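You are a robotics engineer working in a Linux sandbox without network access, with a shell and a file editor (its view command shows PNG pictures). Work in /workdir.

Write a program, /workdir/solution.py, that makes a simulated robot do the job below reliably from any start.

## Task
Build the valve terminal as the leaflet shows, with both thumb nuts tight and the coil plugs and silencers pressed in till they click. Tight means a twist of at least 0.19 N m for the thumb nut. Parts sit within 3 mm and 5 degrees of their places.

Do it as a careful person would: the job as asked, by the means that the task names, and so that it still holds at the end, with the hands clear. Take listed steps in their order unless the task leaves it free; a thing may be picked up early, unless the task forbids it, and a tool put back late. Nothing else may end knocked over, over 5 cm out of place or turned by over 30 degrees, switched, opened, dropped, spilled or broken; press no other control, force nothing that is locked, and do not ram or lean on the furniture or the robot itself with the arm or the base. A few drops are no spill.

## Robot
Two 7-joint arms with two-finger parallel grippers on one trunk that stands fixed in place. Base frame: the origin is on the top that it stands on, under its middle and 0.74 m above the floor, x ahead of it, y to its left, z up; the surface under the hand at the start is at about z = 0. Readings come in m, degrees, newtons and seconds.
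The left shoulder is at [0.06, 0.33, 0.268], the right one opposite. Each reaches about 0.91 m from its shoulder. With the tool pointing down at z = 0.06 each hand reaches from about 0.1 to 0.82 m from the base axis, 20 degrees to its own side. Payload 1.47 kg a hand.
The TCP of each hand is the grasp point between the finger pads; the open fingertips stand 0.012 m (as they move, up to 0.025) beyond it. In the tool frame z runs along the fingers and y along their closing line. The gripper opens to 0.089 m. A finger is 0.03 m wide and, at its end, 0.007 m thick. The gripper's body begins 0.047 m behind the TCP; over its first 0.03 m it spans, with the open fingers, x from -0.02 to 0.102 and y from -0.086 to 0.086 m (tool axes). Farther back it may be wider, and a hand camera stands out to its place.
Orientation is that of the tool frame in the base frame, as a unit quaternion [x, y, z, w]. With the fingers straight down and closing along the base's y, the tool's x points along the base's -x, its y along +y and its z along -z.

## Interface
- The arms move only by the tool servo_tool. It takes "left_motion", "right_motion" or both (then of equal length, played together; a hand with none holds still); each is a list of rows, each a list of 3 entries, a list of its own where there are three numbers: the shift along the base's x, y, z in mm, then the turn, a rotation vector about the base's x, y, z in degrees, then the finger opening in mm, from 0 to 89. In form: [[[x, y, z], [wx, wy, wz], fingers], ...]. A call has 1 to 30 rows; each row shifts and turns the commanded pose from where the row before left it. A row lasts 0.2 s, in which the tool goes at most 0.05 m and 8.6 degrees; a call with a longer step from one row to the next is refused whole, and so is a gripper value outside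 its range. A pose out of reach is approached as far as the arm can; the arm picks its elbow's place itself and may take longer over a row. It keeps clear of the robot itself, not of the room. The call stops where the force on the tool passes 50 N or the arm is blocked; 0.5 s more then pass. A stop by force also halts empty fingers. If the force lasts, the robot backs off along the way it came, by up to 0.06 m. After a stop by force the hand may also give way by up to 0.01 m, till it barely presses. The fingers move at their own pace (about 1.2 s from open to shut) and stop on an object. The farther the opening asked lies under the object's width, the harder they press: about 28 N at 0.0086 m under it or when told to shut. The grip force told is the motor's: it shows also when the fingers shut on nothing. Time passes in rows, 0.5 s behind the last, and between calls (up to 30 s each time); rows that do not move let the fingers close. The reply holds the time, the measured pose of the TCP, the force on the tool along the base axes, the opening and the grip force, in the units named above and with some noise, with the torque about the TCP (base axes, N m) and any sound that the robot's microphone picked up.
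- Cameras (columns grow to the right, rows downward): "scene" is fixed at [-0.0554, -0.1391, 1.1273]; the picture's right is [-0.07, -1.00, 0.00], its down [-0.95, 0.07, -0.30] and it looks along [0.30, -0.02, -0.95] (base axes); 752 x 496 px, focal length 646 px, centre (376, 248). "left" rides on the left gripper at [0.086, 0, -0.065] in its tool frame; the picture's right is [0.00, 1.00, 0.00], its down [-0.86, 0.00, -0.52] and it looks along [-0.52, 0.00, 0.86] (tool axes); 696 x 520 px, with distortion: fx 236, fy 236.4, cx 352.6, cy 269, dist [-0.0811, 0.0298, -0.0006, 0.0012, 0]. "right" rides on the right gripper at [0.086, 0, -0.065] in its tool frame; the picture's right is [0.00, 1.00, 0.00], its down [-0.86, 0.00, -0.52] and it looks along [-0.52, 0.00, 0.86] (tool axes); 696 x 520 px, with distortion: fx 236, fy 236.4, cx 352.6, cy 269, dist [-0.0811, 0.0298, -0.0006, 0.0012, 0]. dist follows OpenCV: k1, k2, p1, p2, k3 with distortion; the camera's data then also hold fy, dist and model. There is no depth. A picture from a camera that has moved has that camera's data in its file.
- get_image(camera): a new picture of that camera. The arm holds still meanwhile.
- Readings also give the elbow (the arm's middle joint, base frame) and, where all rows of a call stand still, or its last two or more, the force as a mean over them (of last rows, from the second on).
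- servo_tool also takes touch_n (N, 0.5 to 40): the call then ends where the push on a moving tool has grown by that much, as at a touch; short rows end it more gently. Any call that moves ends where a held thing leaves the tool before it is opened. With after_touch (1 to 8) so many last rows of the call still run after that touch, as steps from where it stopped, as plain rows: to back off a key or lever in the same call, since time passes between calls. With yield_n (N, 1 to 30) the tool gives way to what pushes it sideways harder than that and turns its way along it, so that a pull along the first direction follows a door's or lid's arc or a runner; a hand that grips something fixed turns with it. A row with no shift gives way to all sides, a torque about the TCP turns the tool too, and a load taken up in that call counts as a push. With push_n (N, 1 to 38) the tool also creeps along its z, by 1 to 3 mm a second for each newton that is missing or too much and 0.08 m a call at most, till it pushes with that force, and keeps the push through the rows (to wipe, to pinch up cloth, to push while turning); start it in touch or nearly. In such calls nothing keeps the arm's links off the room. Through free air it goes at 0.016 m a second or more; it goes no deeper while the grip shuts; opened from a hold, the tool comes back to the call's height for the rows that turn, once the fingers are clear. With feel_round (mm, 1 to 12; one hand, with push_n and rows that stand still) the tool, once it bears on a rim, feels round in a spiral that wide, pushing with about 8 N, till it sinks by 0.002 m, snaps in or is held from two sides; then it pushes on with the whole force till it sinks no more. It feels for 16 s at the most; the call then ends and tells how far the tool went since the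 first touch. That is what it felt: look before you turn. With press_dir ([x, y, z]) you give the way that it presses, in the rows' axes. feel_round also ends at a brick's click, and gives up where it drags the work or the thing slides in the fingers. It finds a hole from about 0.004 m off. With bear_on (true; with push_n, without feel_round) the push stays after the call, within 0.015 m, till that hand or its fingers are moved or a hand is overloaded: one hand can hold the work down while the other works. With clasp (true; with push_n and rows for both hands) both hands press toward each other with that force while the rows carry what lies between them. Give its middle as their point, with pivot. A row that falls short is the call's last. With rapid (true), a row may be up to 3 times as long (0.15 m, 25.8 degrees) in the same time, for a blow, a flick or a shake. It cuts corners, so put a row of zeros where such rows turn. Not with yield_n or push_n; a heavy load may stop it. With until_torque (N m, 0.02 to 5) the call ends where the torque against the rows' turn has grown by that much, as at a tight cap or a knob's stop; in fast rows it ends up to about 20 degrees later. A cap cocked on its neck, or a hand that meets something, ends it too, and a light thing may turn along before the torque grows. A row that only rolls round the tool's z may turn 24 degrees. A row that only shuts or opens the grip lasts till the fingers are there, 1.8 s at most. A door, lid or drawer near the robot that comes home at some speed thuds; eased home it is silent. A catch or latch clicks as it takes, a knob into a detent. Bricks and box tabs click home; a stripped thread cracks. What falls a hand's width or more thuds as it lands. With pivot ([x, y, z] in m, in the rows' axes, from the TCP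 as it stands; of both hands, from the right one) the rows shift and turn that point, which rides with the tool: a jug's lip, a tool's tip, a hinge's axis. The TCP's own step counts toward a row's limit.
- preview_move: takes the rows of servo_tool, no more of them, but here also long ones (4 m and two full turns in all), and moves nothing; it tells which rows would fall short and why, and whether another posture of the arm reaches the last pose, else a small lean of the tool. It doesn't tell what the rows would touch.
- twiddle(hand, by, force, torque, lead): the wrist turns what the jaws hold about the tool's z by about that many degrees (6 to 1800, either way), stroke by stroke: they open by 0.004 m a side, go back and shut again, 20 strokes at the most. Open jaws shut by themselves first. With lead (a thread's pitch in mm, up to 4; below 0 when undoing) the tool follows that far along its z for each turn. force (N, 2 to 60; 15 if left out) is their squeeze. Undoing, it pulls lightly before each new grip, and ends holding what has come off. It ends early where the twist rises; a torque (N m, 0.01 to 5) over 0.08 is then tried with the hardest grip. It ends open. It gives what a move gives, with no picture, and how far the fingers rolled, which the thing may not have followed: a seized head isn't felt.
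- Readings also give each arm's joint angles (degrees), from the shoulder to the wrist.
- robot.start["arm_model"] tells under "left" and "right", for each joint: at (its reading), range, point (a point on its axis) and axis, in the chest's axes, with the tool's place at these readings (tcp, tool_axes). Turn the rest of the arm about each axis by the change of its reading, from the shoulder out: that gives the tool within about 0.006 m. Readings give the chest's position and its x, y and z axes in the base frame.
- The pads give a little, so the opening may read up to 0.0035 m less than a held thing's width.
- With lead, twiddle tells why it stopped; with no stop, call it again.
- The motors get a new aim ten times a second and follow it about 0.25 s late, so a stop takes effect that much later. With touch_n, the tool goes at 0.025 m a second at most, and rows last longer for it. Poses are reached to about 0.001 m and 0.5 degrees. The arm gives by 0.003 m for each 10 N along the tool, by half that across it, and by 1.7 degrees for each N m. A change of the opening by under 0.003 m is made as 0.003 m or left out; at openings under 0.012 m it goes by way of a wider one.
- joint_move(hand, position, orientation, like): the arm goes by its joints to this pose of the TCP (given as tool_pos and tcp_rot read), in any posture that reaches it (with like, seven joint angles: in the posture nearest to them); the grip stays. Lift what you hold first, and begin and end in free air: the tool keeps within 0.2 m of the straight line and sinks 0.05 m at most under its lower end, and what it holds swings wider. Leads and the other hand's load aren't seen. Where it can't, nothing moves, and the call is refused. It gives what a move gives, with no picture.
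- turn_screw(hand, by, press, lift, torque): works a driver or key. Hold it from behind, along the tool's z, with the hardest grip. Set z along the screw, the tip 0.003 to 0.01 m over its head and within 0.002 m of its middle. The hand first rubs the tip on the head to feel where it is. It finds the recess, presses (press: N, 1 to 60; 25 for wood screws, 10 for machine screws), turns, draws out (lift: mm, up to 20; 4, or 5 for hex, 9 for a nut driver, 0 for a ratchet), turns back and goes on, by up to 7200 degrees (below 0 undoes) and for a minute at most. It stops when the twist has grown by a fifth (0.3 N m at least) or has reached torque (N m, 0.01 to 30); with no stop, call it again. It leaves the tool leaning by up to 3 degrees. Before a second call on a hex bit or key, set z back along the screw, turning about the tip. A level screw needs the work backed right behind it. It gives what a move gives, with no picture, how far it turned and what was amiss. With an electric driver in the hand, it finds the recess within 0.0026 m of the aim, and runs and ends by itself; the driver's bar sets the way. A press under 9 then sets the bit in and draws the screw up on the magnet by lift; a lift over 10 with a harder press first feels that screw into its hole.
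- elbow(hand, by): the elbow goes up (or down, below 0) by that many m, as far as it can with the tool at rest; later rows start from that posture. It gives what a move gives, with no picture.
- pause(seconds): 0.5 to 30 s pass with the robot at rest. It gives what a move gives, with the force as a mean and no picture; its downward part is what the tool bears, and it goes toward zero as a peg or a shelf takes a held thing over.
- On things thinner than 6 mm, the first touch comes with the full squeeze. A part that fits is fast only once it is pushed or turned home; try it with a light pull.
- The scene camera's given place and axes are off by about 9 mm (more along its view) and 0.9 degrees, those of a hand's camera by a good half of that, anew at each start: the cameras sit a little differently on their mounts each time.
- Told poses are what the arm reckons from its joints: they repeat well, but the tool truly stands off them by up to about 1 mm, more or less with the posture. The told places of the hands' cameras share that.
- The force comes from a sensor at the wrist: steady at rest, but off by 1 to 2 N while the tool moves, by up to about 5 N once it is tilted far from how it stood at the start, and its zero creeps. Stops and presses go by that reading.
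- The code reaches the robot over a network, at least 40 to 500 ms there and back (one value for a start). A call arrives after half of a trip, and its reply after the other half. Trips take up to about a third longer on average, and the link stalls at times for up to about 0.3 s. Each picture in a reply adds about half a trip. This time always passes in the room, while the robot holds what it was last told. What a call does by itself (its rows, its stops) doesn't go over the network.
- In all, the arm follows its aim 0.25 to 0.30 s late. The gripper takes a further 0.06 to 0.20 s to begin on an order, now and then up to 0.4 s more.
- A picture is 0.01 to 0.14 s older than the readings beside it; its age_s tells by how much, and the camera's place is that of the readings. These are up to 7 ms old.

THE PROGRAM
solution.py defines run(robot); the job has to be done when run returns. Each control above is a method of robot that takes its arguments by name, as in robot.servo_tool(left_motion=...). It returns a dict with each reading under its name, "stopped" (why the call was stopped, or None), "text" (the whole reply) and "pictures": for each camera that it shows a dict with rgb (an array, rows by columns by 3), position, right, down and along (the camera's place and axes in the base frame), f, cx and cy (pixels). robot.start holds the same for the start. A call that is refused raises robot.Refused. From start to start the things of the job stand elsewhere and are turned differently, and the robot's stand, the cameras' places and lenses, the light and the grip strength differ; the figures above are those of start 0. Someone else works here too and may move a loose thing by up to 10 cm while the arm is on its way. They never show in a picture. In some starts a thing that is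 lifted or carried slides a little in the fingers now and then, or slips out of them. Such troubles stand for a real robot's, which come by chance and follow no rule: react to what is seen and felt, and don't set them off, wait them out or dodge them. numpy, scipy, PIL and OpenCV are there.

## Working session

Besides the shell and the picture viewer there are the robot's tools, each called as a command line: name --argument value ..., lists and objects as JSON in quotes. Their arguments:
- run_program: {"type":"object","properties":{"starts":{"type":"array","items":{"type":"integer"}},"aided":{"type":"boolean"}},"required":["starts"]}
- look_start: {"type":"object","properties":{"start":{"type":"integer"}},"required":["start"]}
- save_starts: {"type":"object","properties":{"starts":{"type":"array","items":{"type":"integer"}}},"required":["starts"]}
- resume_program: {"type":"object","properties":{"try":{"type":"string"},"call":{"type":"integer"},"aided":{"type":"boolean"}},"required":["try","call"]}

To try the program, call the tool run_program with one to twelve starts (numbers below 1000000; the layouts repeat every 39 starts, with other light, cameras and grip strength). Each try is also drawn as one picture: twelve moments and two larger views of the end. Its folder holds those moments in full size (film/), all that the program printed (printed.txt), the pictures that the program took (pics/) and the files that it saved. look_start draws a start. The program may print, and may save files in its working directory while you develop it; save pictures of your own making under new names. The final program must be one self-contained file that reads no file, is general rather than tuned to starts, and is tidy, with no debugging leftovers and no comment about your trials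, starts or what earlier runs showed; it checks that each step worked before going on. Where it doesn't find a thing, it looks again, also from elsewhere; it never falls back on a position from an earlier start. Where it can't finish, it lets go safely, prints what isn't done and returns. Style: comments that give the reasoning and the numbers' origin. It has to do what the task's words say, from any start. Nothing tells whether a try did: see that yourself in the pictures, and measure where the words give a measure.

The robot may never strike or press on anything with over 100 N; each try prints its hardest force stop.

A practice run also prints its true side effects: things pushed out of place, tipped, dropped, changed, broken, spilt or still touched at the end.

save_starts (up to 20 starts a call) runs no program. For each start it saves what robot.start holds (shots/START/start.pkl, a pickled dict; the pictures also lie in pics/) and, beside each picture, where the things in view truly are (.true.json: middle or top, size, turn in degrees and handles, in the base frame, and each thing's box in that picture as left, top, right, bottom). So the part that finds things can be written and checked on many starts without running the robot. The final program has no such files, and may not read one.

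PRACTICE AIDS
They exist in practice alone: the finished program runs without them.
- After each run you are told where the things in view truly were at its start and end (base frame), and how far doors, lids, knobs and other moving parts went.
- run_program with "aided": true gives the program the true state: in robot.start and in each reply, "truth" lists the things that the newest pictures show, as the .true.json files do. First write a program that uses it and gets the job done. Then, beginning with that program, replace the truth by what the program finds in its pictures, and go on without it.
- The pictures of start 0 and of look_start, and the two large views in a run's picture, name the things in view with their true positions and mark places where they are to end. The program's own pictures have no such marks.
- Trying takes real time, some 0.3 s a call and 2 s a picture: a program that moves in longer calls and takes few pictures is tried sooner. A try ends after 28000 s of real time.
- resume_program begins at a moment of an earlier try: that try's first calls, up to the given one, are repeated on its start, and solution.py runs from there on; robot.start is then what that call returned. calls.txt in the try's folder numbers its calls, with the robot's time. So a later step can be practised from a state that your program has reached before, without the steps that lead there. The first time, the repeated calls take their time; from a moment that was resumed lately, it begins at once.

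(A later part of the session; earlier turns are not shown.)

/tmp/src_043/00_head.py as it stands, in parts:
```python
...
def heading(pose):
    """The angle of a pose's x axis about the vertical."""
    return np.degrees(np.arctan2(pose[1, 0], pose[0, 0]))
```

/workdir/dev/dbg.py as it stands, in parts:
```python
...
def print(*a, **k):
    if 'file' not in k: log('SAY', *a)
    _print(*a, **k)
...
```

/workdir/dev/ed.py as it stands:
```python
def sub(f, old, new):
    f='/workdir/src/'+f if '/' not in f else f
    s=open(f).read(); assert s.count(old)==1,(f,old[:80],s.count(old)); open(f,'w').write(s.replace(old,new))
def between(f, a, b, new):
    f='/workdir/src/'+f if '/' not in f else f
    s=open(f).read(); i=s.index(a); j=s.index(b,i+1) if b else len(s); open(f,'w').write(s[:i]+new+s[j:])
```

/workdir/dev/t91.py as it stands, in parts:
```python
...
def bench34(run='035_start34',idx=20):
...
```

View /workdir/runs/043_start427/film.png

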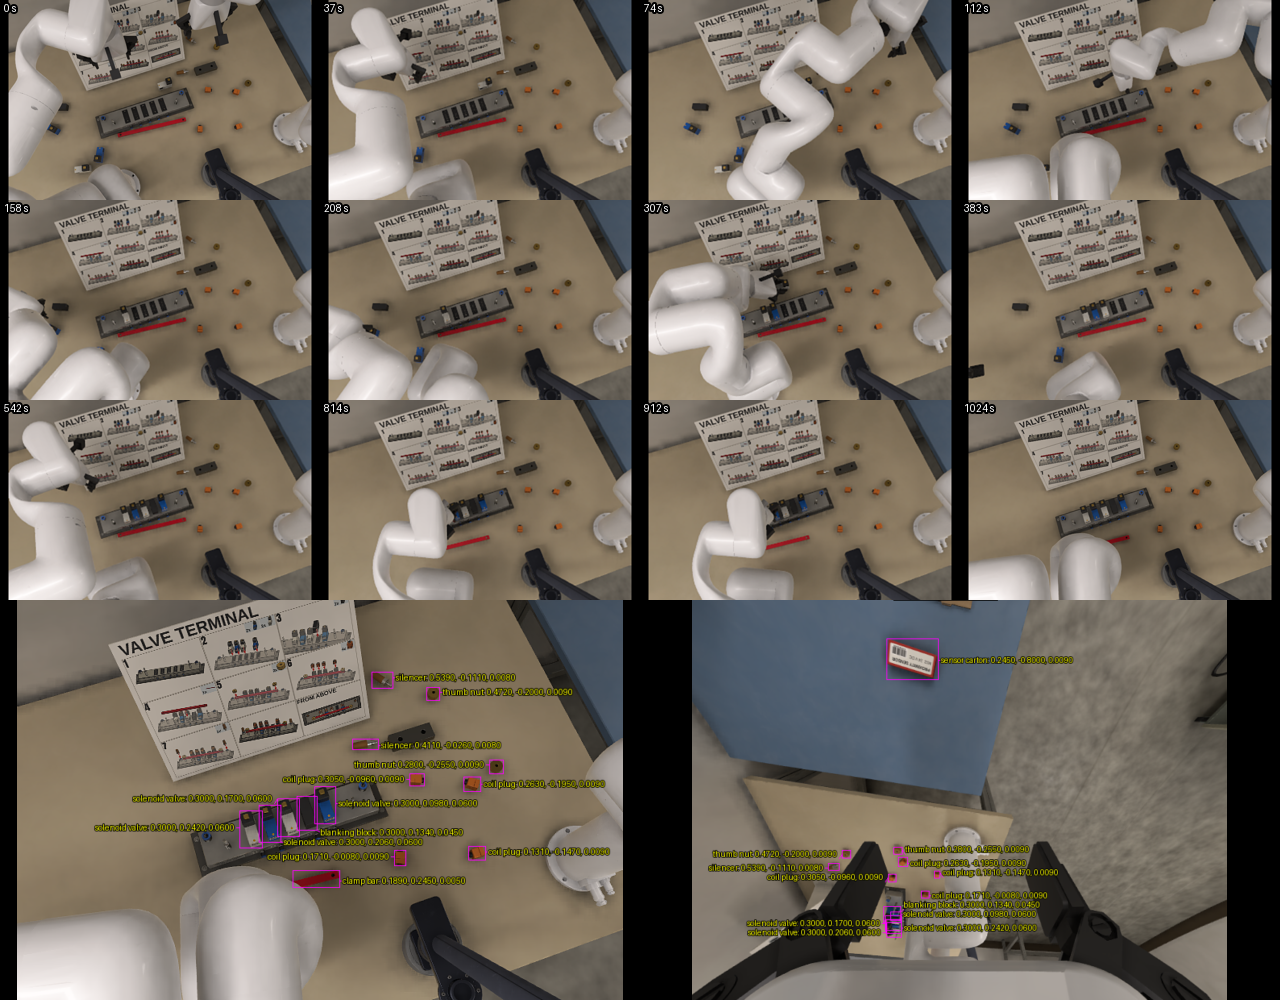

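View /workdir/runs/043_start435/film.png

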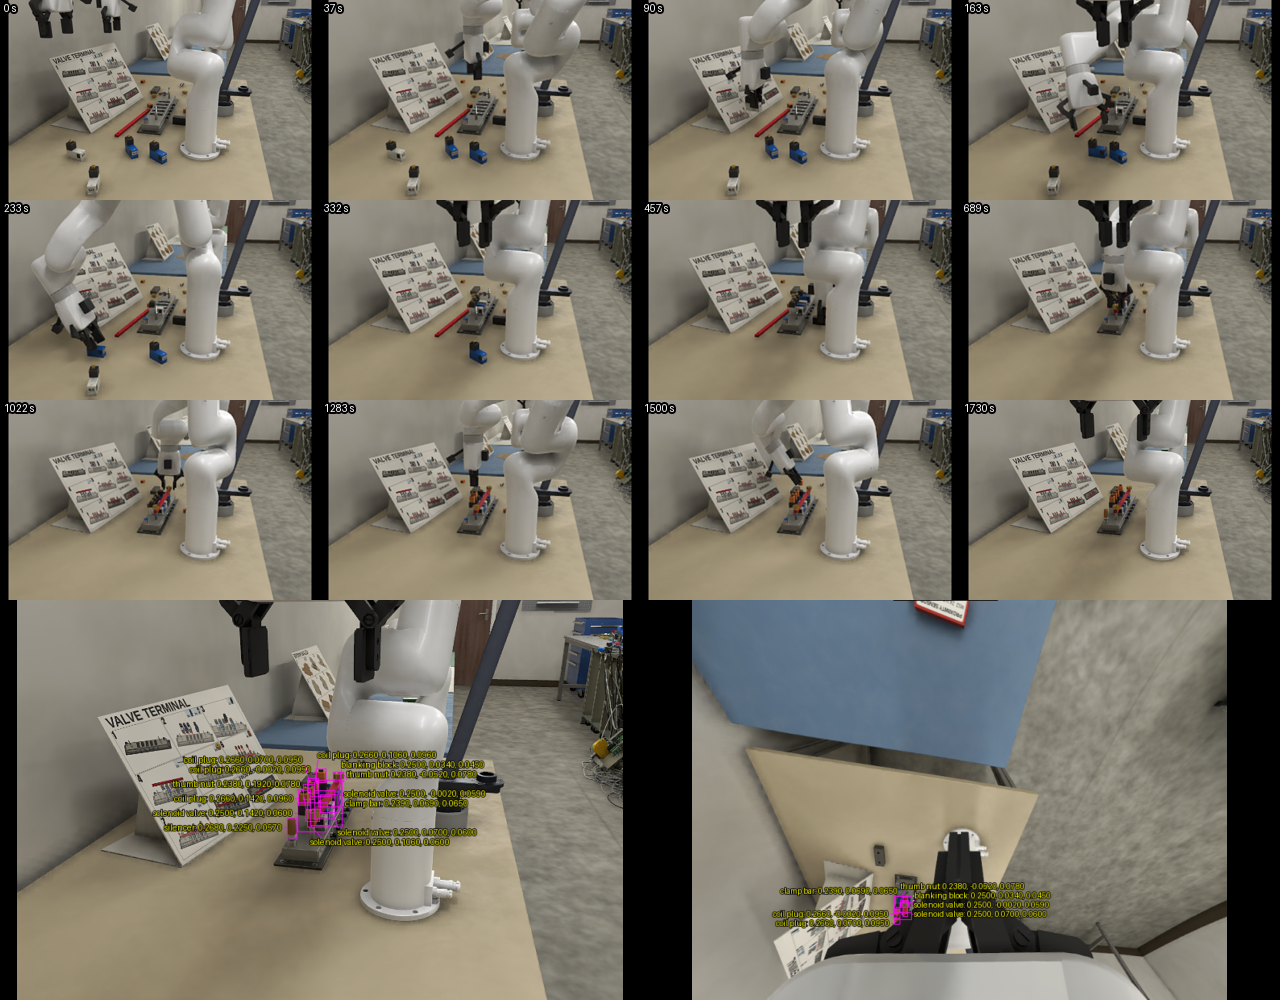

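```bash
cd /workdir; ls -t dev | head -20; ls runs/043_start427 runs/043_start427/pics | head -20; sed -n 225,300p runs/043_start427/calls.txt | cut -c1-150; cat $(ls -t dev/*.py | head -3 | grep -v dbg | grep -v ed.py | head -1)
```

```text
t108.py
t116.py
t115.py
t114.py
t113.py
x_res.py
mkres.py
dbg.py
e41.py
t112.py
t111.py
e40.py
t110.py
t81.py
t107.py
t106.py
t105.py
t103.py
e1.py
t104.py
runs/043_start427:
calls.txt
film
film.png
pics
printed.txt
solution.py

runs/043_start427/pics:
000_left.json
000_left.png
000_right.json
000_right.png
000_scene.json
000_scene.png
009_right.json
009_right.png
012_right.json
012_right.png
014_right.json
225 466.2 s servo_tool
226 466.6 s get_image
227 469.2 s servo_tool
228 470.7 s joint_move
229 472.4 s joint_move
230 474.8 s joint_move
231 475.1 s get_image
232 477.5 s servo_tool
233 480.4 s servo_tool
234 482.6 s servo_tool
235 482.9 s get_image
236 484.8 s servo_tool
237 486.3 s servo_tool
238 488.0 s servo_tool
239 488.3 s get_image
240 490.7 s joint_move
241 492.3 s joint_move
242 493.7 s joint_move
243 494.1 s get_image
244 496.7 s servo_tool
245 498.3 s servo_tool
246 498.6 s get_image
247 500.6 s servo_tool
248 502.9 s servo_tool
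249 504.2 s servo_tool
250 506.1 s servo_tool
251 508.0 s servo_tool
252 508.4 s get_image
253 511.0 s servo_tool
254 513.7 s joint_move
255 514.1 s get_image
256 541.8 s joint_move
257 544.4 s joint_move
258 546.2 s joint_move
259 548.5 s servo_tool
260 551.2 s joint_move
261 553.0 s joint_move
262 554.8 s joint_move
263 557.2 s joint_move
264 558.9 s joint_move
265 559.2 s get_image
266 562.4 s servo_tool
267 564.1 s servo_tool
268 566.5 s servo_tool
269 567.8 s servo_tool
270 569.6 s servo_tool
271 571.3 s servo_tool
272 573.0 s servo_tool
273 574.7 s servo_tool
274 576.3 s servo_tool
275 578.0 s servo_tool
276 579.7 s servo_tool
277 581.5 s servo_tool
278 583.3 s servo_tool
279 585.0 s servo_tool
280 586.2 s servo_tool
281 590.8 s servo_tool
282 591.2 s get_image
283 622.9 s joint_move
284 623.3 s get_image
285 626.9 s servo_tool
286 628.5 s servo_tool
287 630.6 s servo_tool
288 632.0 s servo_tool
289 633.6 s servo_tool
290 635.3 s servo_tool
291 637.2 s servo_tool
292 641.4 s servo_tool
293 641.8 s get_image
294 667.1 s servo_tool
295 669.3 s joint_move
296 672.1 s joint_move
297 672.5 s get_image
298 703.0 s get_image
299 706.0 s joint_move
300 708.4 s joint_move
import glob,re
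for f in sorted(glob.glob('/workdir/runs/042_start*/log.txt')):
    L=open(f).read().split('\n'); on=False; out=[]
    for l in L:
        if l.startswith('SEAT') and 'thumb' in l: on=True; out.append('|'+l.split()[1][0].upper())
        if l.startswith('DONE retight'): break
        if not on: continue
        if l.startswith('   locate'): out.append(l.split()[1])
        if ' twidd ' in l:
            by=float(re.search(r"'by': (?:np.float64\()?(-?[\d.]+)",l).group(1)); r=re.search(r"'fingers rolled': (-?[\d.]+)",l)
            out.append('[%s%.0f>%s%s]'%('T' if 'torque\'' in l else '',by,r and '%.0f'%float(r.group(1)),'!' if ('too hard' in l or 'rose' in l) else ''))
    print(f.split('/')[3][2:].replace('_start','_'),' '.join(out))
```

```bash
cd /workdir; cat src/55_grasps.py; cat src/50_motion.py
```

```text
# ---------------------------------------------------------------- how the parts can be held and how they lie

Grasp = namedtuple("Grasp", "tool width cost")  # the tool's pose in the part's frame
TIP_GAP = 1.8  # left between a fingertip and what the part rests on


def pinch(tip, way, closing, width, costs=(0, 0)):
    """The two grasps whose fingertips point this way and end at tip: the camera may be on either side."""
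    way = unit(np.asarray(way, float))
    return [Grasp(frame(np.cross(y, way), y, way, tip - way * tip_reach(width)), width, cost)
            for y, cost in zip((closing, -closing), costs)]


def slanted(corner, slant, width, cost):
    """A grasp for a part that lies on its -y side and is to stand up, the fingers slant degrees from upright at first.

    The fingertips' lowest corner then is at this (y, z) of the part. The camera has to be on the upper side.
    """
    sine, cosine = np.sin(np.radians(slant)), np.cos(np.radians(slant))
    tip = np.r_[0, corner] + FINGER_HALF * np.array([0, sine, -cosine])
    return [grasp for grasp in pinch(tip, (0, -cosine, -sine), X, width, (cost, cost)) if grasp.tool[1, 0] > 0]


def all_round(solid, closing_axes, gap=TIP_GAP):
    """Grasps of a solid from sixteen sides; the slanting ones can turn it from one face on to the next."""
    grasps = []
    for k, angle in itertools.product(closing_axes, np.radians(np.add.outer((0, 90, 180, 270), (0, 30, 45, 60)).flat)):
        i, j = np.eye(3)[[(k + 1) % 3, (k + 2) % 3]]
        way, across = np.cos(angle) * i + np.sin(angle) * j, np.cos(angle) * j - np.sin(angle) * i
        # The fingertips' corners stay short of the faces that they point at.
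        deepest = np.minimum(solid.half - gap - FINGER_HALF * np.abs(across), 8)
        tip = solid.centre + np.sign(way) * (np.abs(way) > 0.1) * deepest
        grasps += pinch(tip, way, np.eye(3)[k], 2 * solid.half[k], [10 + 8 * abs(np.sin(2 * angle)) + solid.half[k] / 4] * 2)
    return grasps


def astride_bar(x, lean):
    """The grasps across the clamp bar at x, with the fingers leaning along it."""
    sine, cosine = np.sin(np.radians(lean)), np.cos(np.radians(lean))
    return pinch((x, 0, TIP_GAP + FINGER_HALF * abs(sine)), (sine, 0, -cosine), Y, 14, [10 + abs(x) / 4 + abs(lean) / 2] * 2)


def touches(lean):
    """Tool poses that set the shut fingertips on the origin: upright with their middle or an end, or leaning with an edge."""
    ways = [(0 * X, x, 0) for x in (0, -10, 10)] if not lean else [
        (lean * X, 0, 7), (-lean * X, 0, -7), (lean * Y, -FINGER_HALF, 0), (-lean * Y, FINGER_HALF, 0)]
    tools = [DOWN @ turn(tilt) @ shift(-x, -y, -tip_reach(0)) for tilt, x, y in ways]
    return np.array([turn(yaw * Z) @ tool for yaw in range(0, 360, 15) for tool in tools])


class Kind:
    """A sort of part: its shape, how many there are, the turns that leave it alike, the ways it can lie, and its grasps."""

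    def __init__(self, shape, count, turns, rests, fitting, turning):
        self.shape, self.name, self.count = shape, shape.name, count
        self.fitting, self.grasps = fitting, fitting + turning
        self.twins = np.array([shift(*shape.middle) @ turn(vector) @ shift(*-shape.middle) for vector in turns])
        self.spheres = np.vstack([spheres_in(solid, 7) for solid in shape.solids if solid.half.min() > 1])
        # Each rest has the part's body over the origin; the first is how it is laid out.
        body = max(shape.solids, key=lambda solid: solid.half.prod())
        tipped = [turn(vector) @ shift(*-body.centre) for vector in rests]
        self.rests = [raised(pose, -apply(pose, shape.edge_points)[:, 2].min()) for pose in tipped]

    def twin_near(self, pose, other):
        """Of the poses that look like this one, the one turned most like the other."""
        poses = pose @ self.twins
        return poses[(poses[:, :3, :3] * other[:3, :3]).sum((1, 2)).argmax()]

    def holds(self):
        """For each rest and each grasp, whether the hand keeps off the table."""
        lying = np.array(self.rests)[:, None] @ self.twins
        placed = [carry(lying @ grasp.tool, hand_spheres(grasp.width)) for grasp in self.grasps]
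        return np.column_stack([(spheres[..., 2] - spheres[..., 3]).min(-1).max(-1) > 0.4 for spheres in placed])

    def turns_needed(self):
        """For each rest, how often a part has to be put down on another side before it can be fitted."""
        needed = np.where(self.holds[:, :len(self.fitting)].any(1), 0, 9)
        for _ in self.rests:
            needed = np.minimum(needed, np.where(self.holds @ self.holds.T, needed + 1, 9).min(1))
        return needed


def valve_kind(shape):
    # Between fitted neighbours the gap is 14 wide: the fingers' thin ends go between the bodies, ahead of the coils.
    fitting = pinch((0, -11, 16), -Z, X, 22, (12, 0))
    # In a narrow place the hand may only have room higher up, with the fingers on the coil.
    body, coil = (all_round(solid, (0, 1)) for solid in shape.solids[:2])
    turning = body + [grasp._replace(cost=grasp.cost + 25) for grasp in coil if grasp.tool[2, 2] < -0.4]
    return Kind(shape, 2, [0 * Z], [0 * Z, 90 * Y, -90 * Y, -90 * X, 90 * X, 143 * X], fitting, turning)


QUARTERS = [90 * k * Z for k in range(4)]
ROUND = [15 * k * Z for k in range(24)]
WHITE, BLUE = valve_kind(WHITE_VALVE), valve_kind(BLUE_VALVE)
BLANK = Kind(BLOCK, 1, [0 * Z, 180 * Z], [0 * Z, 90 * Y, 90 * X, 180 * X], pinch((0, -11, 16), -Z, X, 22, (12, 0)),
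             all_round(BLOCK.solids[0], (0, 1)))
# Behind the fitted bar only station 4 has no coil, so that is where a finger has room.
CLAMP = Kind(BAR, 1, [0 * Z, 180 * Z], [0 * Z], pinch((STATIONS[3], 0, TIP_GAP), -Z, Y, 14, (6, 0)),
             [grasp for x in (-90, -60, -20, 0, 20, 60, 90) for lean in (0, -25, 25, -50, 50) for grasp in astride_bar(x, lean)])
# A nut can also lie tilted, on the rims of its hub and its knurl. The pads meet it only along a line, so they go deep.
THUMB = Kind(NUT, 2, ROUND, [0 * Z, 90 * X, 180 * X, 38 * X], pinch((0, 0, 3), -Z, Y, 24.6)[:1],
             all_round(NUT.bounds, (0,), gap=0.8) + pinch((0, -9, 8.5), -Y, Z, 17, (25, 25)))
# Where a lying plug or silencer has no room at its sides, it can be taken by its ends.
COIL_PLUG = Kind(PLUG, 4, QUARTERS, [90 * X, 0 * Z, 180 * X],
                 slanted((TIP_GAP - 9, 17), 55, 18, 0) + slanted((TIP_GAP - 9, 21), 45, 18, 3) + pinch((0, 0, 6), -Z, X, 18)[:1],
                 all_round(PLUG.solids[0], (0,)) + pinch((0, TIP_GAP - 9, 13.5), -Y, Z, 27, (25, 25)))
MUFFLER = Kind(SILENCER, 2, ROUND, [93 * X, 180 * X],
               slanted((TIP_GAP - 7.7, 33), 55, 15.4, 0) + slanted((TIP_GAP - 7.7, 37), 45, 15.4, 3),
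               all_round(rod(0, 0, 7.7, (20.4, 49.5)), (0,)) + pinch((0, -5, 24.8), -Y, Z, 49.5, (25, 25)))
STAND = Kind(HOLDER, 1, [0 * Z, 180 * Z], [0 * Z], [], [])
KINDS = [WHITE, BLUE, BLANK, CLAMP, THUMB, COIL_PLUG, MUFFLER, STAND]
# ---------------------------------------------------------------- moving an arm

FLOOR = 70.0  # hands travel above the tallest loose part (59), since parts may have been moved unseen
HOP = np.array([40, 30, 40, 35, 50, 45, 100])  # the longest joint move, joint by joint: a short one needs no detour
STRAIGHT_WRIST = 16.0  # bent less than this, a tool pose hardly tells one posture from another
PARKING = np.array([-80.0, -25, 0, 112, 0, 93, 0])  # folded and swung out to its own side, the hand 400 high
MARGIN = 10.0  # kept from all that is known while travelling
SWEEP = np.array([1, 1, 0.8, 0.8, 0.5, 0.5, 0.25])  # how much room each joint sweeps, against the first
NO_LOAD = np.zeros((0, 4))  # a load is the spheres of a held part, in the tool's frame
Posture = namedtuple("Posture", "joints cost")


class Space:
    """The room that one arm has while the other stands still."""

    def __init__(self, arm, other, others_joints, solids):
        self.chain = arm.chain
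        body = [(np.eye(4), solid) for solid in TRUNK + other.chain.column + other.solids(others_joints)]
        column = [(np.eye(4), solid) for solid in arm.chain.column]
        self.room, self.column, self.body = Obstacles(solids + body), Obstacles(column), Obstacles(body + column)
        self.things = Obstacles(solids)
        self.guards = Obstacles((np.eye(4), each.chain.guard) for each in (arm, other))

    def for_hand(self, tools, spheres, floor=0.0):
        """The clearance of spheres that ride on the tool, for a stack of its poses."""
        placed = carry(tools, spheres)
        height = (placed[..., 2] - placed[..., 3]).min(-1) - floor
        guarded = self.guards.clearance(carry(tools, GUARDED))
        return np.min([self.room.clearance(placed), self.column.clearance(placed), guarded, height], 0)

    def for_links(self, joints):
        """The clearance of the arm itself, also from its own hand, for a stack of postures."""
        links, hand = self.chain.arm_spheres(joints), carry(self.chain.tool_poses(joints), HAND_HULL)
        own = length(links[:, :5, None, :3] - hand[:, None, :, :3]) - links[:, :5, None, 3] - hand[:, None, :, 3]
        return np.min([self.room.clearance(links), self.things.clearance(self.chain.bulges(joints)), own.min((1, 2)),
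                       self.column.clearance(links[:, 5:]) + 45, (links[..., 2] - links[..., 3]).min(-1) - FLOOR / 2], 0)

    def for_travel(self, joints, spheres):
        return np.minimum(self.for_hand(self.chain.tool_poses(joints), spheres, FLOOR - MARGIN), self.for_links(joints))

    def ways_up(self, tool, hand, load, part=()):
        """The nearest poses in free air that straight moves from this one get to: the plumb one, then slanting ones.

        They are open to the loaded hand, and also to the empty one while the part's posed solids stay behind.
        """
        slants = [Z + 0.8 * turn(angle * Z)[:3, 0] for angle in range(0, 360, 45)]
        backward = [tool[:3, 2] / tool[2, 2]] if -0.6 < tool[2, 2] < -0.4 else []  # from under an overhang, along the fingers
        both, behind = np.vstack([hand, load]), Obstacles(part)
        for way in [Z] + sorted(slants, key=lambda slant: slant @ tool[:3, 2]) + backward:
            tools = np.array([shift(*(rise * way)) @ tool for rise in range(0, 130, 5)])
            room = self.for_hand(tools, hand)
            if way is not Z:
                room = np.minimum(self.for_hand(tools, both), behind.clearance(carry(tools, hand)))
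            free = (np.minimum.accumulate(room) > 0.4) & (self.for_hand(tools, both, FLOOR - MARGIN) > MARGIN + 2)
            if free.any():
                yield tools[free.argmax()]

    def route(self, start, goal, spheres, barred, leeway, margin=MARGIN):
        """Postures to pass by straight joint moves, or None: a tree of such moves grows from either end till the two meet.

        The tool strays no farther than the leeway from the box that its two ends span.
        """
        ends = np.array([start, goal])
        tight, places = self.for_travel(ends, spheres) - 1.5, self.chain.tool_poses(ends)[:, :3, 3]

        def near(postures):
            return (np.abs(self.chain.tool_poses(postures)[:, :3, 3] - places.mean(0)) < np.ptp(places, axis=0) / 2 + leeway).all(1)

        def advance(here, there):
            """The posture to which a straight move gets: there itself, or one well short of what is in the way."""
            line = np.linspace(here, there, int(np.abs(there - here).max() / 2.5) + 2)
            margins = (tight + 0.1 * length(line[:, None] - ends)).min(1).clip(None, margin)  # an end may be nearer to something
            free = (self.for_travel(line, spheres) > margins) & near(line) & (length(line[:, None] - barred) > 12).all(1)
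            return there if free.all() else line[max(free.argmin() - 4, 0)]

        def grow(tree, target):
            """Adds a node, which is the way to it from the root, as near to the target as a move from the nearest one gets."""
            way = min(tree, key=lambda way: length((way[-1] - target) * SWEEP))
            tree.append(way + [advance(way[-1], target)])
            return tree[-1][-1]

        outward, homeward = [[start]], [[goal]]
        detours = (posture for postures in self._detours(ends, spheres, margin) for posture in postures[near(postures)])
        turns = itertools.cycle([(outward, homeward), (homeward, outward)])
        for target, (first, second) in zip(itertools.chain([goal], detours), turns):
            reached = grow(first, target)
            if grow(second, reached) is reached:
                break
        else:
            return None
        path = outward[-1] + homeward[-1][-2::-1]
        for _ in range(2):  # corners are cut from the start on, then from the goal back
            stops = [stop for a, b in zip(path, path[1:]) for stop in (a, (a + b) / 2)] + path[-1:]
            path = stops[:1]
            while len(stops) > 1:
                ahead = next((k for k in range(len(stops) - 1, 1, -1) if advance(stops[0], stops[k]) is stops[k]), 1)
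                stops = stops[ahead:]
                path.insert(0, stops[0])
        return path[1:]

    def _detours(self, ends, spheres, margin):
        """Stacks of free postures to head for: over the tool's straight line, then upright ones, then scattered round these."""
        chain, chance = self.chain, np.random.default_rng(0)
        tools, shares, boldness = chain.tool_poses(ends), chance.random((150, 1)), np.linspace(0.1, 1, 150)[:, None]
        between = ends[0] + shares * (ends[1] - ends[0]) + boldness * chance.normal(0, 25, (150, 7))
        targets = chain.tool_poses(between)
        on_line = tools[0, :3, 3] + shares * (tools[1] - tools[0])[:3, 3]
        targets[:, :3, 3] = on_line + 50 * Z + boldness * chance.normal(0, 60, (150, 3))
        upright = [[swing, shoulder, 0, elbow, 0, 180 - shoulder - elbow, roll] for swing in range(-175, 176, 25)
                   for shoulder, elbow in ((-45, 140), (-35, 130), (-35, 105), (-15, 112), (-10, 85), (10, 95))
                   for roll in np.linspace(*ends[:, 6], 3)]
        plain = np.vstack([chain.solve(raised(tools, height), ends, 12)[0] for height in (50, 110, 200)] + [upright])
        plain = plain[np.argsort(length((plain[:, None] - ends) * SWEEP).sum(1))]
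        scattered = np.where(chance.random((900, 1)) < 0.5, chance.choice(ends, 900), chance.choice(plain, 900))
        for postures in chain.solve(targets, between, 6)[0], plain[:60], scattered + chance.normal(0, 30, scattered.shape):
            # With the elbow folded or the shoulder bent further than this, the robot fears for itself.
            postures = postures[(chain.slack(postures) > 3) & (postures[:, 5] > STRAIGHT_WRIST)
                                & (postures[:, 3] < 160) & (np.abs(postures[:, 1]) < 70)]
            yield postures[self.for_travel(postures, spheres) > margin + 8] if len(postures) else postures


class Arm:
    """One arm with its gripper and camera: what it last reported, and its plain moves."""

    def __init__(self, rig, side):
        self.rig, self.side, self.readings = rig, side, {}
        start = rig.robot.start
        self.chain = Chain(start["arm_model"][side], frame(*start["chest axes"], 1000 * np.array(start["chest position"])))
        self.note(start)
        self.camera = Camera(start["pictures"][side], self.tool)
        self.aim, self.asked = self.tool, WIDEST  # rows go on from what was commanded, not from what was reached
        self.load = NO_LOAD
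        self.parking = PARKING
        self.shunned = np.zeros((0, 7))  # postures that the robot would not go to

    def note(self, reply):
        """Takes in a reply's readings; a picture's reply has none."""
        self.readings.update(reply)
        self.joints, position, quaternion, self.force, width = (
            np.array(self.readings[f"{self.side}_{name}"], float)
            for name in ("joint angles", "tool_pos", "tcp_rot", "ft_force", "grip_width"))
        self.opening, self.tool = 1000 * float(width), shift(*(1000 * position))
        self.tool[:3, :3] = Rotation.from_quat(quaternion).as_matrix()

    @property
    def parked(self):
        return np.abs(self.joints - self.parking).max() < 15

    def solids(self, joints):
        """Rods round the arm and its hand in a posture, with the 40 mm that the robot keeps between its arms."""
        hand = carry(self.chain.tool_poses(joints[None])[0], HAND_HULL)
        spheres = np.vstack([self.chain.arm_spheres(joints[None])[0], hand]) + (0, 0, 0, 40)
        x, y, z = self.chain.shoulder
        return [rod(x, y, 133, (z - 75, z + 75))] + [rod(x, y, r, (z - 0.8 * r, z + 0.8 * r)) for x, y, z, r in spheres]

    def choose_parking(self, space):
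        """Swings the folded arm, in thought, from where it is towards its parking for as long as the room allows."""
        postures = np.linspace(np.r_[self.joints[0], PARKING[1:]], PARKING, 20)
        room = np.minimum.accumulate(space.for_travel(postures, hand_spheres(WIDEST)).clip(None, 25))
        self.parking = postures[room >= room[0]][-1]

    def view_of(self, reply):
        return View(self.camera, reply["pictures"][self.side], self.opening)

    def look(self):
        return self.view_of(self.rig.call("get_image", camera=self.side))

    def servo(self, goal=None, pace=25.0, rest=0, **options):
        """Moves the tool in a straight line by rows of pace mm, then rests for some rows; tells why it stopped early."""
        goal = self.aim if goal is None else goal
        step = difference(self.aim, goal)
        count = int(np.ceil(max(length(step[:3]) / pace, length(step[3:]) / 6, not rest)))
        rows = [[(step[:3] / count).tolist(), (step[3:] / count).tolist(), self.asked] for _ in range(count)]
        rows += [[[0, 0, 0], [0, 0, 0], self.asked]] * rest
        for first in range(0, len(rows), 30):
            stopped = self.rig.call("servo_tool", **{self.side + "_motion": rows[first:first + 30]}, **options)["stopped"]
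            if stopped:
                break
        miss = difference(self.tool, goal)
        fell_short = length(miss[:3]) > 12 or length(miss[3:]) > 4
        if stopped and "touch_n" in options:  # the commanded pose stays on the rows' line
            self.aim = moved(goal, -step * np.clip(miss[:3] @ step[:3] / max(step[:3] @ step[:3], 1e-9), 0, 1))
        else:
            self.aim = self.tool if stopped or fell_short or "push_n" in options else goal
        return stopped or ("out of reach" if fell_short and "push_n" not in options else None)

    def relax(self, unloaded):
        """Gives way to what pushes on the tool, so that nothing springs when the fingers open."""
        for _ in range(2):  # the arm gives by 0.15 mm a newton across the tool, and by twice that along it
            push, along = self.force - unloaded, self.tool[:3, 2]
            self.servo(shift(*(0.15 * (push + (push @ along) * along))) @ self.aim, rest=2)
        self.aim = self.tool

    def go(self, goal, **options):
        """A straight move on which nothing is to be met."""
        if stopped := self.servo(goal, **options):
            raise Setback(f"the hand did not get through ({stopped.split(';')[0]})")

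    def grip(self, opening):
        self.asked = float(np.clip(opening, 0, WIDEST))
        self.servo()

    def travel(self, joints, space):
        """Goes to a posture by joint moves; a move that the robot refuses is planned round.

        A load stays low and near the straight way if it can, so that it does not fall far should it slip.
        To get out of a cramped place to its parking, an arm may pass closer than usual.
        """
        spheres, barred = np.vstack([hand_spheres(self.opening), self.load]), np.zeros((0, 7))
        if carry(self.tool, spheres)[:, 2].min() < FLOOR / 2:  # a joint move may sink on its way
            raise Setback("the hand is not in free air")
        limits = [(leeway, MARGIN) for leeway in ((70, 150, np.inf) if len(self.load) else (np.inf,))]
        limits += [(np.inf, 2)] if joints is self.parking else []
        for _ in range(4):
            start = self.joints
            vias = next(filter(None, (space.route(start, joints, spheres, barred, *limit) for limit in limits)), None)
            if not vias:
                raise Setback("no free way for the arm")
            try:
                for via in vias:
                    for hop in np.linspace(start, via, int(np.ceil((np.abs(via - start) / HOP).max())) + 1)[1:]:
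                        if not self._jump(hop):
                            raise Setback("the arm was stopped on its way")
                    start = via
                return
            except self.rig.robot.Refused:
                barred = np.vstack([barred, (hop + self.joints) / 2])
        self.shunned = np.vstack([self.shunned, joints])
        raise Setback("the robot refuses the way")

    def _jump(self, joints):
        goal = self.chain.tool_poses(joints[None])[0]
        reply = self.rig.call("joint_move", hand=self.side, position=(goal[:3, 3] / 1000).tolist(), like=joints.tolist(),
                              orientation=Rotation.from_matrix(goal[:3, :3]).as_quat().tolist())
        self.aim = self.tool if reply["stopped"] else goal
        return not reply["stopped"]

    def reach(self, targets, space):
        """The easiest posture from which the tool passes through the targets, or None."""
        joints = self.chain.postures(targets[0])
        first, cost = joints, np.zeros(len(joints))
        for target in targets:
            if len(joints):
                joints, arrived = self.chain.solve(target, joints, 8)
                room, spare = space.for_links(joints), self.chain.slack(joints)
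                # The servo moves the elbow a little on its own, so postures with room to spare are better.
                cramps = [30 - spare, 35 - room, 30 - joints[:, 5], joints[:, 3] - 165, np.abs(joints[:, 1]) - 70]
                cost = cost + np.maximum(0, cramps).sum(0) / len(targets)
                within = self.chain.slack(joints - 7 * np.eye(7)[3]) > 8  # close to its column an elbow needs all of its range
                good = arrived & within & (room > MARGIN) & (joints[:, 5] > STRAIGHT_WRIST)
                first, joints, cost = first[good], joints[good], cost[good]
        if not len(joints):
            return None
        # The servo favours an upright elbow; a wrist that is rolled far takes a wide swing to get to.
        cost = cost + 0.25 * np.abs(self.chain.elbow_lean(first)) + 0.01 * length(first - self.joints)
        cost = cost + 0.1 * np.maximum(0, np.abs(first[:, [2, 4]]) - 60).sum(1)
        cost = cost + 50 * (length((first[:, None] - self.shunned)[..., :6]) < 20).sum(1)  # however the hand is rolled
        return Posture(first[cost.argmin()], cost.min())


class Rig:
    """The robot with both arms."""

    def __init__(self, robot):
        self.robot = robot
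        self.arms = [Arm(self, "left"), Arm(self, "right")]
        self.heard = ""

    def call(self, control, **arguments):
        reply = getattr(self.robot, control)(**arguments)
        for arm in self.arms:
            arm.note(reply)
        self.heard += str(reply.get("heard") or "")
        return reply

    def other(self, arm):
        return self.arms[arm is self.arms[0]]
```

```bash
cd /workdir; cat dev/t108.py; cat dev/t115.py | head -40; sed -n 1,200p src/80_handling.py; ls runs/043_start427/pics | tail -50 | grep png | tr '\n' ' '; nproc
```

```text
import glob,re
for f in sorted(glob.glob('/workdir/runs/042_start*/log.txt')):
    L=open(f).read().split('\n'); on=False; out=[]
    for l in L:
        if l.startswith('SEAT') and 'thumb' in l: on=True; out.append('|'+l.split()[1][0].upper())
        if l.startswith('DONE retight'): break
        if not on: continue
        if l.startswith('   locate'): out.append(l.split()[1])
        if ' twidd ' in l:
            by=float(re.search(r"'by': (?:np.float64\()?(-?[\d.]+)",l).group(1)); r=re.search(r"'fingers rolled': (-?[\d.]+)",l)
            out.append('[%s%.0f>%s%s]'%('T' if 'torque\'' in l else '',by,r and '%.0f'%float(r.group(1)),'!' if ('too hard' in l or 'rose' in l) else ''))
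    print(f.split('/')[3][2:].replace('_start','_'),' '.join(out))
from t91 import *
for idx in (138,150):
    rig,b=bench34('042_start422',idx)
    t=min(b.loose(MUFFLER),key=lambda t:length(t.middle-(316,279,38))); loc=inverse(b.manifold)@t.pose
    print(idx,apply(inverse(b.manifold),t.middle),loc[:3,2])
    for arm in rig.arms[:1]:
        sp=b.space(arm,t,parked=True); best=[]
        for gi,g in enumerate(t.kind.grasps):
            tools=t.pose@t.kind.twins@g.tool
            for gap in (0,1.5,2.5,3.5):
                way=np.array([raised(tools,h) for h in (0,6,14,25)])
                r=sp.for_hand(way,hand_spheres(g.width+2*gap),-np.inf).min(0); k=r.argmax(); best.append((gap,r[k],gi,(inverse(b.manifold)@tools[k])[:3,2].round(2)))
        for gap in (0,1.5,2.5,3.5): print(gap,sorted([x[1:] for x in best if x[0]==gap],key=lambda x:-x[0])[:3])
        sp=b.space(arm,parked=True)
        for top in t.tops(unit(t.pose[:3,2]*(1,1,0))):
            for lean,lift in LEANS:
                tools=shift(*top)@touches(lean); way=np.array([raised(tools,h) for h in (0,6,14,25)])
                r=sp.for_hand(way,hand_spheres(0),-np.inf).min(0); print(apply(inverse(b.manifold),top).round(),lean,(r>0.4).sum(),end='; ')
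        print()
    d=b.plan_drag(t); print('drag',d and (d.way,d.access.cost))
# ---------------------------------------------------------------- picking up and putting down

class Hold:
    """A part between an arm's fingers, with its pose in the tool's frame."""

    def __init__(self, thing, move):
        self.thing, self.move, self.arm, self.shape = thing, move, move.arm, thing.kind.shape
        # The camera lies in the plane that a part can swivel in, so only the long bar shows a swivel.
        self.swivels = (0, -4, 4) if thing.kind is CLAMP else (0,)
        # Closing, the fingers centre the part and square it up; along their faces it stays as it lay.
        to_middle = shift(*self.shape.middle)
        planned = inverse(move.grasp.tool) @ to_middle
        step = difference(planned, inverse(self.arm.tool) @ thing.pose @ to_middle) * (1, 0, 1, 0, 1, 0)
        self.book(moved(planned, step) @ inverse(to_middle))

    @property
    def lost(self):
        return self.arm.opening < self.move.grasp.width - 4.5  # the pads give by up to 3.5

    def fit(self, view, slides, swivels=(0,)):
        """The part's pose in a picture and its edges' support, had it slid downward and outward by about one of these slides."""
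        slide = unit(view.tool[:3, 2] - Z)
        axes = frame(np.cross(view.tool[:3, 1], slide), view.tool[:3, 1], slide, 0 * Z)
        # Sideways it may seem as far off as the arm stands off its told pose.
        guesses = [shift(*(slid * slide)) @ view.tool @ shift(y=aside) @ turn(angle * Y) @ self.pose
                   for slid in slides for angle in swivels for aside in (0, -1.2, 1.2)]
        prior = stiffness((0.05, 0.5, 0.5, 0.1, 0.05 + max(self.swivels), 0.1), axes)
        return best_fit(view, self.shape, guesses, Obstacles(view.hand(0)), prior)

    def book(self, pose):
        self.pose, self.arm.load = pose, carry(pose, self.thing.kind.spheres)

    def check(self, view):
        """Makes sure that the part has not slid far, to hang by its top: the opening does not tell, and it would knock things."""
        (_, near), (pose, far) = self.fit(view, (0, 2, 4.5)), self.fit(view, (11, 15, 19, 23, 27))
        if far > max(near + 0.1, 0.45):
            self.book(inverse(view.tool) @ pose)
            raise Setback(f"the {self.thing.kind.name} has slid too far in the fingers")

    def measure(self, view):
        """Finds the part in the fingers, where it may have slid a little, and gives its edges' support."""
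        fits = self.fit(view, (0,)), self.fit(view, (0, 2, 4.5), self.swivels)
        pose, backing = fits[int(fits[1][1] > fits[0][1] + 0.1)]
        if self.thing.kind is CLAMP:  # how far along it the fingers are shows only at the hole and the end under the camera
            hole = min((np.array([x, 0, 10]) for x, _ in STUDS), key=lambda hole: length(apply(pose, hole) - view.eye))
            guesses = [pose @ shift(along) for along in sorted(np.linspace(-6, 6, 9), key=abs)]
            prior = stiffness((2, 0.3, 0.01, 0.01, 0.01, 0.01), pose)
            better, share = best_fit(view, BAR.around(hole, 14), guesses, Obstacles(view.hand(0)), prior)
            if share > 0.88 and view.shows(view.pixels(apply(pose, hole)), 20):  # the long edges alone make two thirds
                pose = better
        self.book(inverse(view.tool) @ pose)
        return backing


class Hands:
    """Takes parts from the table and puts them back on it."""

    def __init__(self, lookout):
        self.lookout, self.bench = lookout, lookout.bench
        self.hold = None

    def look_again(self, arm, thing):
        """Finds a part anew in this arm's picture, and gives it as it now lies; it has to be about where it was."""
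        view = arm.look()
        if thing.studied and self.lookout.confirm(view, thing):
            return thing
        thing.sharpness = 0
        self.lookout.observe(view)
        near = [other for other in self.bench.loose(thing.kind) if length(other.middle - thing.middle) < 20]
        if not near:
            raise Setback(f"the {thing.kind.name} is no longer there")
        return min(near, key=lambda other: length(other.middle - thing.middle))

    def approach(self, arm, access, tool):
        """Takes an empty hand over a pose of the tool."""
        with self.bench.barring(arm, tool):
            self.bench.send(arm, access.joints, access.opening)

    def pick(self, thing, move):
        """Takes a part and lifts it into free air."""
        bench, arm, kind, grasp = self.bench, move.arm, thing.kind, move.grasp
        self.approach(arm, move.pick, move.pick.pose @ grasp.tool)
        thing = self.look_again(arm, thing)
        pose = kind.twin_near(thing.pose, move.pick.pose)
        access = bench.access(arm, bench.space(arm, thing), kind, grasp, pose[None], PICK_GAPS)
        if access is None or thing.gap_to(move.pick.pose)[1] > 20:
            raise Setback(f"the {kind.name} lies otherwise than it seemed")
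        move, tool = move._replace(pick=access), pose @ grasp.tool
        if access.opening != move.pick.opening or abs(arm.asked - access.opening) > 0.5:
            arm.grip(access.opening)
        thing.sharpness, thing.unsure = 0, True  # should this fail, the part is to be read anew and studied
        with bench.barring(arm, tool):
            arm.go(access.hover)
            arm.go(raised(tool, LIFT), touch_n=8)
            arm.go(tool, pace=5, touch_n=8, rest=1)

        # Someone may have moved it meanwhile; if not, this closest look tells best how it will sit in the fingers.
        thing.pose = pose
        if not self.lookout.confirm(arm.look(), thing):
            raise Setback(f"the {kind.name} is not between the fingers")
        arm.grip(0)
        if abs(arm.opening - grasp.width + 1.5) > 3:
            arm.grip(access.opening)
            raise Setback(f"the fingers did not close on the {kind.name} as they should")
        bench.things.remove(thing)
        self.hold = Hold(thing, move)
        arm.go(raised(tool, LIFT), pace=12)
        arm.go(access.hover, pace=15)
        self.hold.check(arm.look())

    def carry_to(self, access):
        hold = self.hold
        try:
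            self.bench.send(hold.arm, access.joints)
        except Setback:
            if not hold.lost:
                self.bench.barred.append((hold.arm.side, access.pose @ hold.move.grasp.tool))
            raise

    def let_go(self, opening):
        """Opens the fingers, and gives the part as it stays behind."""
        hold, self.hold = self.hold, None
        thing, hold.arm.load = Thing(hold.thing.kind, hold.arm.tool @ hold.pose), NO_LOAD
        self.bench.things.append(thing)
        hold.arm.grip(opening)
        return thing

    def set_down(self, access):
        """Puts the held part on the table, by touch."""
        hold, arm = self.hold, self.hold.arm
        self.carry_to(access)
        hold.measure(arm.look())
        # However the part sits in the fingers now, the hand keeps its planned tilt and only stops higher or lower.
        tool = access.pose @ hold.move.grasp.tool
        planned, held = (apply(pose, hold.shape.edge_points)[:, 2].min() for pose in (access.pose, tool @ hold.pose))
        tool = raised(tool, max(planned - held, -1))
        arm.go(raised(tool, LIFT), touch_n=8)
        if not arm.servo(raised(tool, 6), pace=5, touch_n=5):  # a part that has swivelled far touches sooner
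            arm.servo(raised(tool, -3), pace=1.5, touch_n=3)
        if hold.lost:
            raise Setback(f"the {hold.thing.kind.name} slipped")
        thing = self.let_go(access.opening)
        if (flat := laid_flat(thing.kind, thing.pose)) is not None:  # let go, it settles
            thing.pose = flat
        self.lookout.upset.add(thing.kind)
        self.withdraw(arm)
        self.lookout.observe(arm.look())

    def drag(self, thing, drag):
        """Slides a part over the table, pressing on it with the shut fingertips, whose pads grip better than the table does."""
        arm, was = drag.arm, thing.middle
        self.approach(arm, drag.access, drag.access.pose)
        thing = self.look_again(arm, thing)
        if length(thing.middle - was) > 4:
            raise Setback(f"the {thing.kind.name} lies otherwise than it seemed")
        tool = shift(*(thing.middle - was)) @ drag.access.pose
        with self.bench.barring(arm, tool):
            arm.go(raised(tool, drag.lift), touch_n=8)
            arm.go(raised(tool, 5), pace=5, touch_n=8)
        self.bench.dragged.append((thing.middle, drag.way))
        push, stretches = max(1, arm.force[2] + 5), round(length(drag.way) / 10)
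        arm.servo(raised(tool, -8), pace=1.5, touch_n=3)
        level = arm.tool[2, 3]
        arm.servo(rest=2, push_n=push, press_dir=[0, 0, -1])
        for _ in range(stretches):
            stopped = arm.servo(shift(*drag.way / stretches) @ arm.aim, pace=3, touch_n=15, push_n=push, press_dir=[0, 0, -1])
            if stopped or abs(arm.tool[2, 3] - level) > 4:  # the part tumbles, or the fingertips have left it
                break
        thing.pose, thing.sharpness = shift(*((arm.tool - tool)[:3, 3] * (1, 1, 0))) @ thing.pose, 0
        self.lookout.upset.add(thing.kind)
        self.withdraw(arm)
        self.lookout.observe(arm.look())

    def withdraw(self, arm):
        """Takes a hand up into free air. Close to its own body the robot may refuse the plumb way, but not a slanting one."""
        space, hand = self.bench.space(arm), hand_spheres(arm.opening)
        if space.for_hand(arm.tool[None], np.vstack([hand, arm.load]), FLOOR - MARGIN)[0] <= MARGIN:
            overhung = space.body.clearance(carry(raised(arm.aim, LIFT), hand)) < 0
            arm.servo(raised(arm.aim, LOW_LIFT if overhung else LIFT), pace=12, touch_n=15)
            for hover in itertools.chain(space.ways_up(arm.aim, hand, arm.load), [raised(arm.aim, 70)]):
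                if not arm.servo(hover, touch_n=10):
                    break

    def recover(self):
        """After a setback: puts down what is still held, frees the hands, and looks at where it happened."""
        hold = self.hold
        if hold and not hold.lost:
            self.withdraw(hold.arm)
            for access in self.bench.lodgings(hold.thing, hold.move):
                with contextlib.suppress(Setback):
                    self.set_down(access)
                if not self.hold or hold.lost:
                    break
                self.withdraw(hold.arm)
            else:  # no way anywhere: down to whatever lies below, so that nothing falls
                hold.arm.servo(raised(hold.arm.aim, -hold.arm.aim[2, 3]), pace=3, touch_n=4)
                self.let_go(hold.arm.opening + 6).unsure = True
        if self.hold:
            self.lookout.miss(hold.thing.kind, np.minimum(hold.arm.tool[:3, 3], (np.inf, np.inf, 60)))
            self.hold, hold.arm.load = None, NO_LOAD
370_left.png 373_left.png 374_left.png 378_left.png 381_left.png 383_left.png 386_left.png 387_left.png 391_left.png 394_left.png 396_left.png 399_left.png 400_left.png 404_left.png 407_left.png 409_left.png 412_left.png 413_left.png 417_left.png 420_left.png 422_left.png 425_left.png 426_left.png 430_left.png 431_left.png 2
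```

```bash
cd /workdir/dev; grep -n "def bench34" -A22 t91.py | head -40; head -8 t91.py
cat > t120.py <<'E'
from t91 import *
import time
rig,b=bench34('042_start422',20)
print('M',b.manifold[:3,3],heading(b.manifold), [ (a.side,a.parking) for a in rig.arms])
E
python t120.py
```

```text
2:def bench34(run='035_start34',idx=20):
3-    r='/workdir/runs/'+run
4-    d=pickle.load(open(sorted(glob.glob(r+'/[0-9]*_?.pkl'))[idx],'rb'))
5-    rig=Rig(Fake(load(r+'/start.pkl'))); b=Bench(rig); b.manifold=load(r+'/cal.pkl')[0]
6-    b.fixtures=[(b.manifold,x) for x in SURROUNDINGS]+leaflet(load(r+'/tent.pkl'),8)
7-    for t in d['things']:
8-        k=[k for k in KINDS if k.name==t[0]][0]; th=Thing(k,t[1]); th.fitted=t[2]; b.things.append(th)
9-    for a in rig.arms: a.choose_parking(b.space(a,parked=True)); a.joints=a.parking
10-    return rig,b
11-if __name__=='__main__':
12-  for xy,st in (((-94,-3),-1),((-35,105),11),((51,-104),-2)):
13-    rig,b=bench34(); t=min(b.things,key=lambda t:length(t.middle[:2]-xy))
14-    print(xy,t.kind.name,one(rig,b,STEPS[st],t),t.middle.round(),flush=True)
from t81 import *
def bench34(run='035_start34',idx=20):
    r='/workdir/runs/'+run
    d=pickle.load(open(sorted(glob.glob(r+'/[0-9]*_?.pkl'))[idx],'rb'))
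    rig=Rig(Fake(load(r+'/start.pkl'))); b=Bench(rig); b.manifold=load(r+'/cal.pkl')[0]
    b.fixtures=[(b.manifold,x) for x in SURROUNDINGS]+leaflet(load(r+'/tent.pkl'),8)
    for t in d['things']:
        k=[k for k in KINDS if k.name==t[0]][0]; th=Thing(k,t[1]); th.fitted=t[2]; b.things.append(th)
M [300.06 169.61   0.  ] -89.76204807191718 [('left', array([-80., -25.,   0., 112.,   0.,  93.,   0.])), ('right', array([-80., -25.,   0., 112.,   0.,  93.,   0.]))]
```

```bash
cd /workdir; python - <<'E'
import cv2,numpy as np,glob
fs=sorted(glob.glob('runs/043_start427/pics/*.png'))
print([f.split('/')[-1][:-4] for f in fs][-50:])
E
```

```text
['248_left', '252_left', '256_left', '259_left', '265_left', '271_left', '275_left', '279_left', '283_left', '286_left', '293_left', '296_left', '307_right', '325_right', '328_right', '337_right', '342_right', '343_right', '347_right', '355_left', '357_left', '360_left', '361_left', '365_left', '368_left', '370_left', '373_left', '374_left', '378_left', '381_left', '383_left', '386_left', '387_left', '391_left', '394_left', '396_left', '399_left', '400_left', '404_left', '407_left', '409_left', '412_left', '413_left', '417_left', '420_left', '422_left', '425_left', '426_left', '430_left', '431_left']
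```

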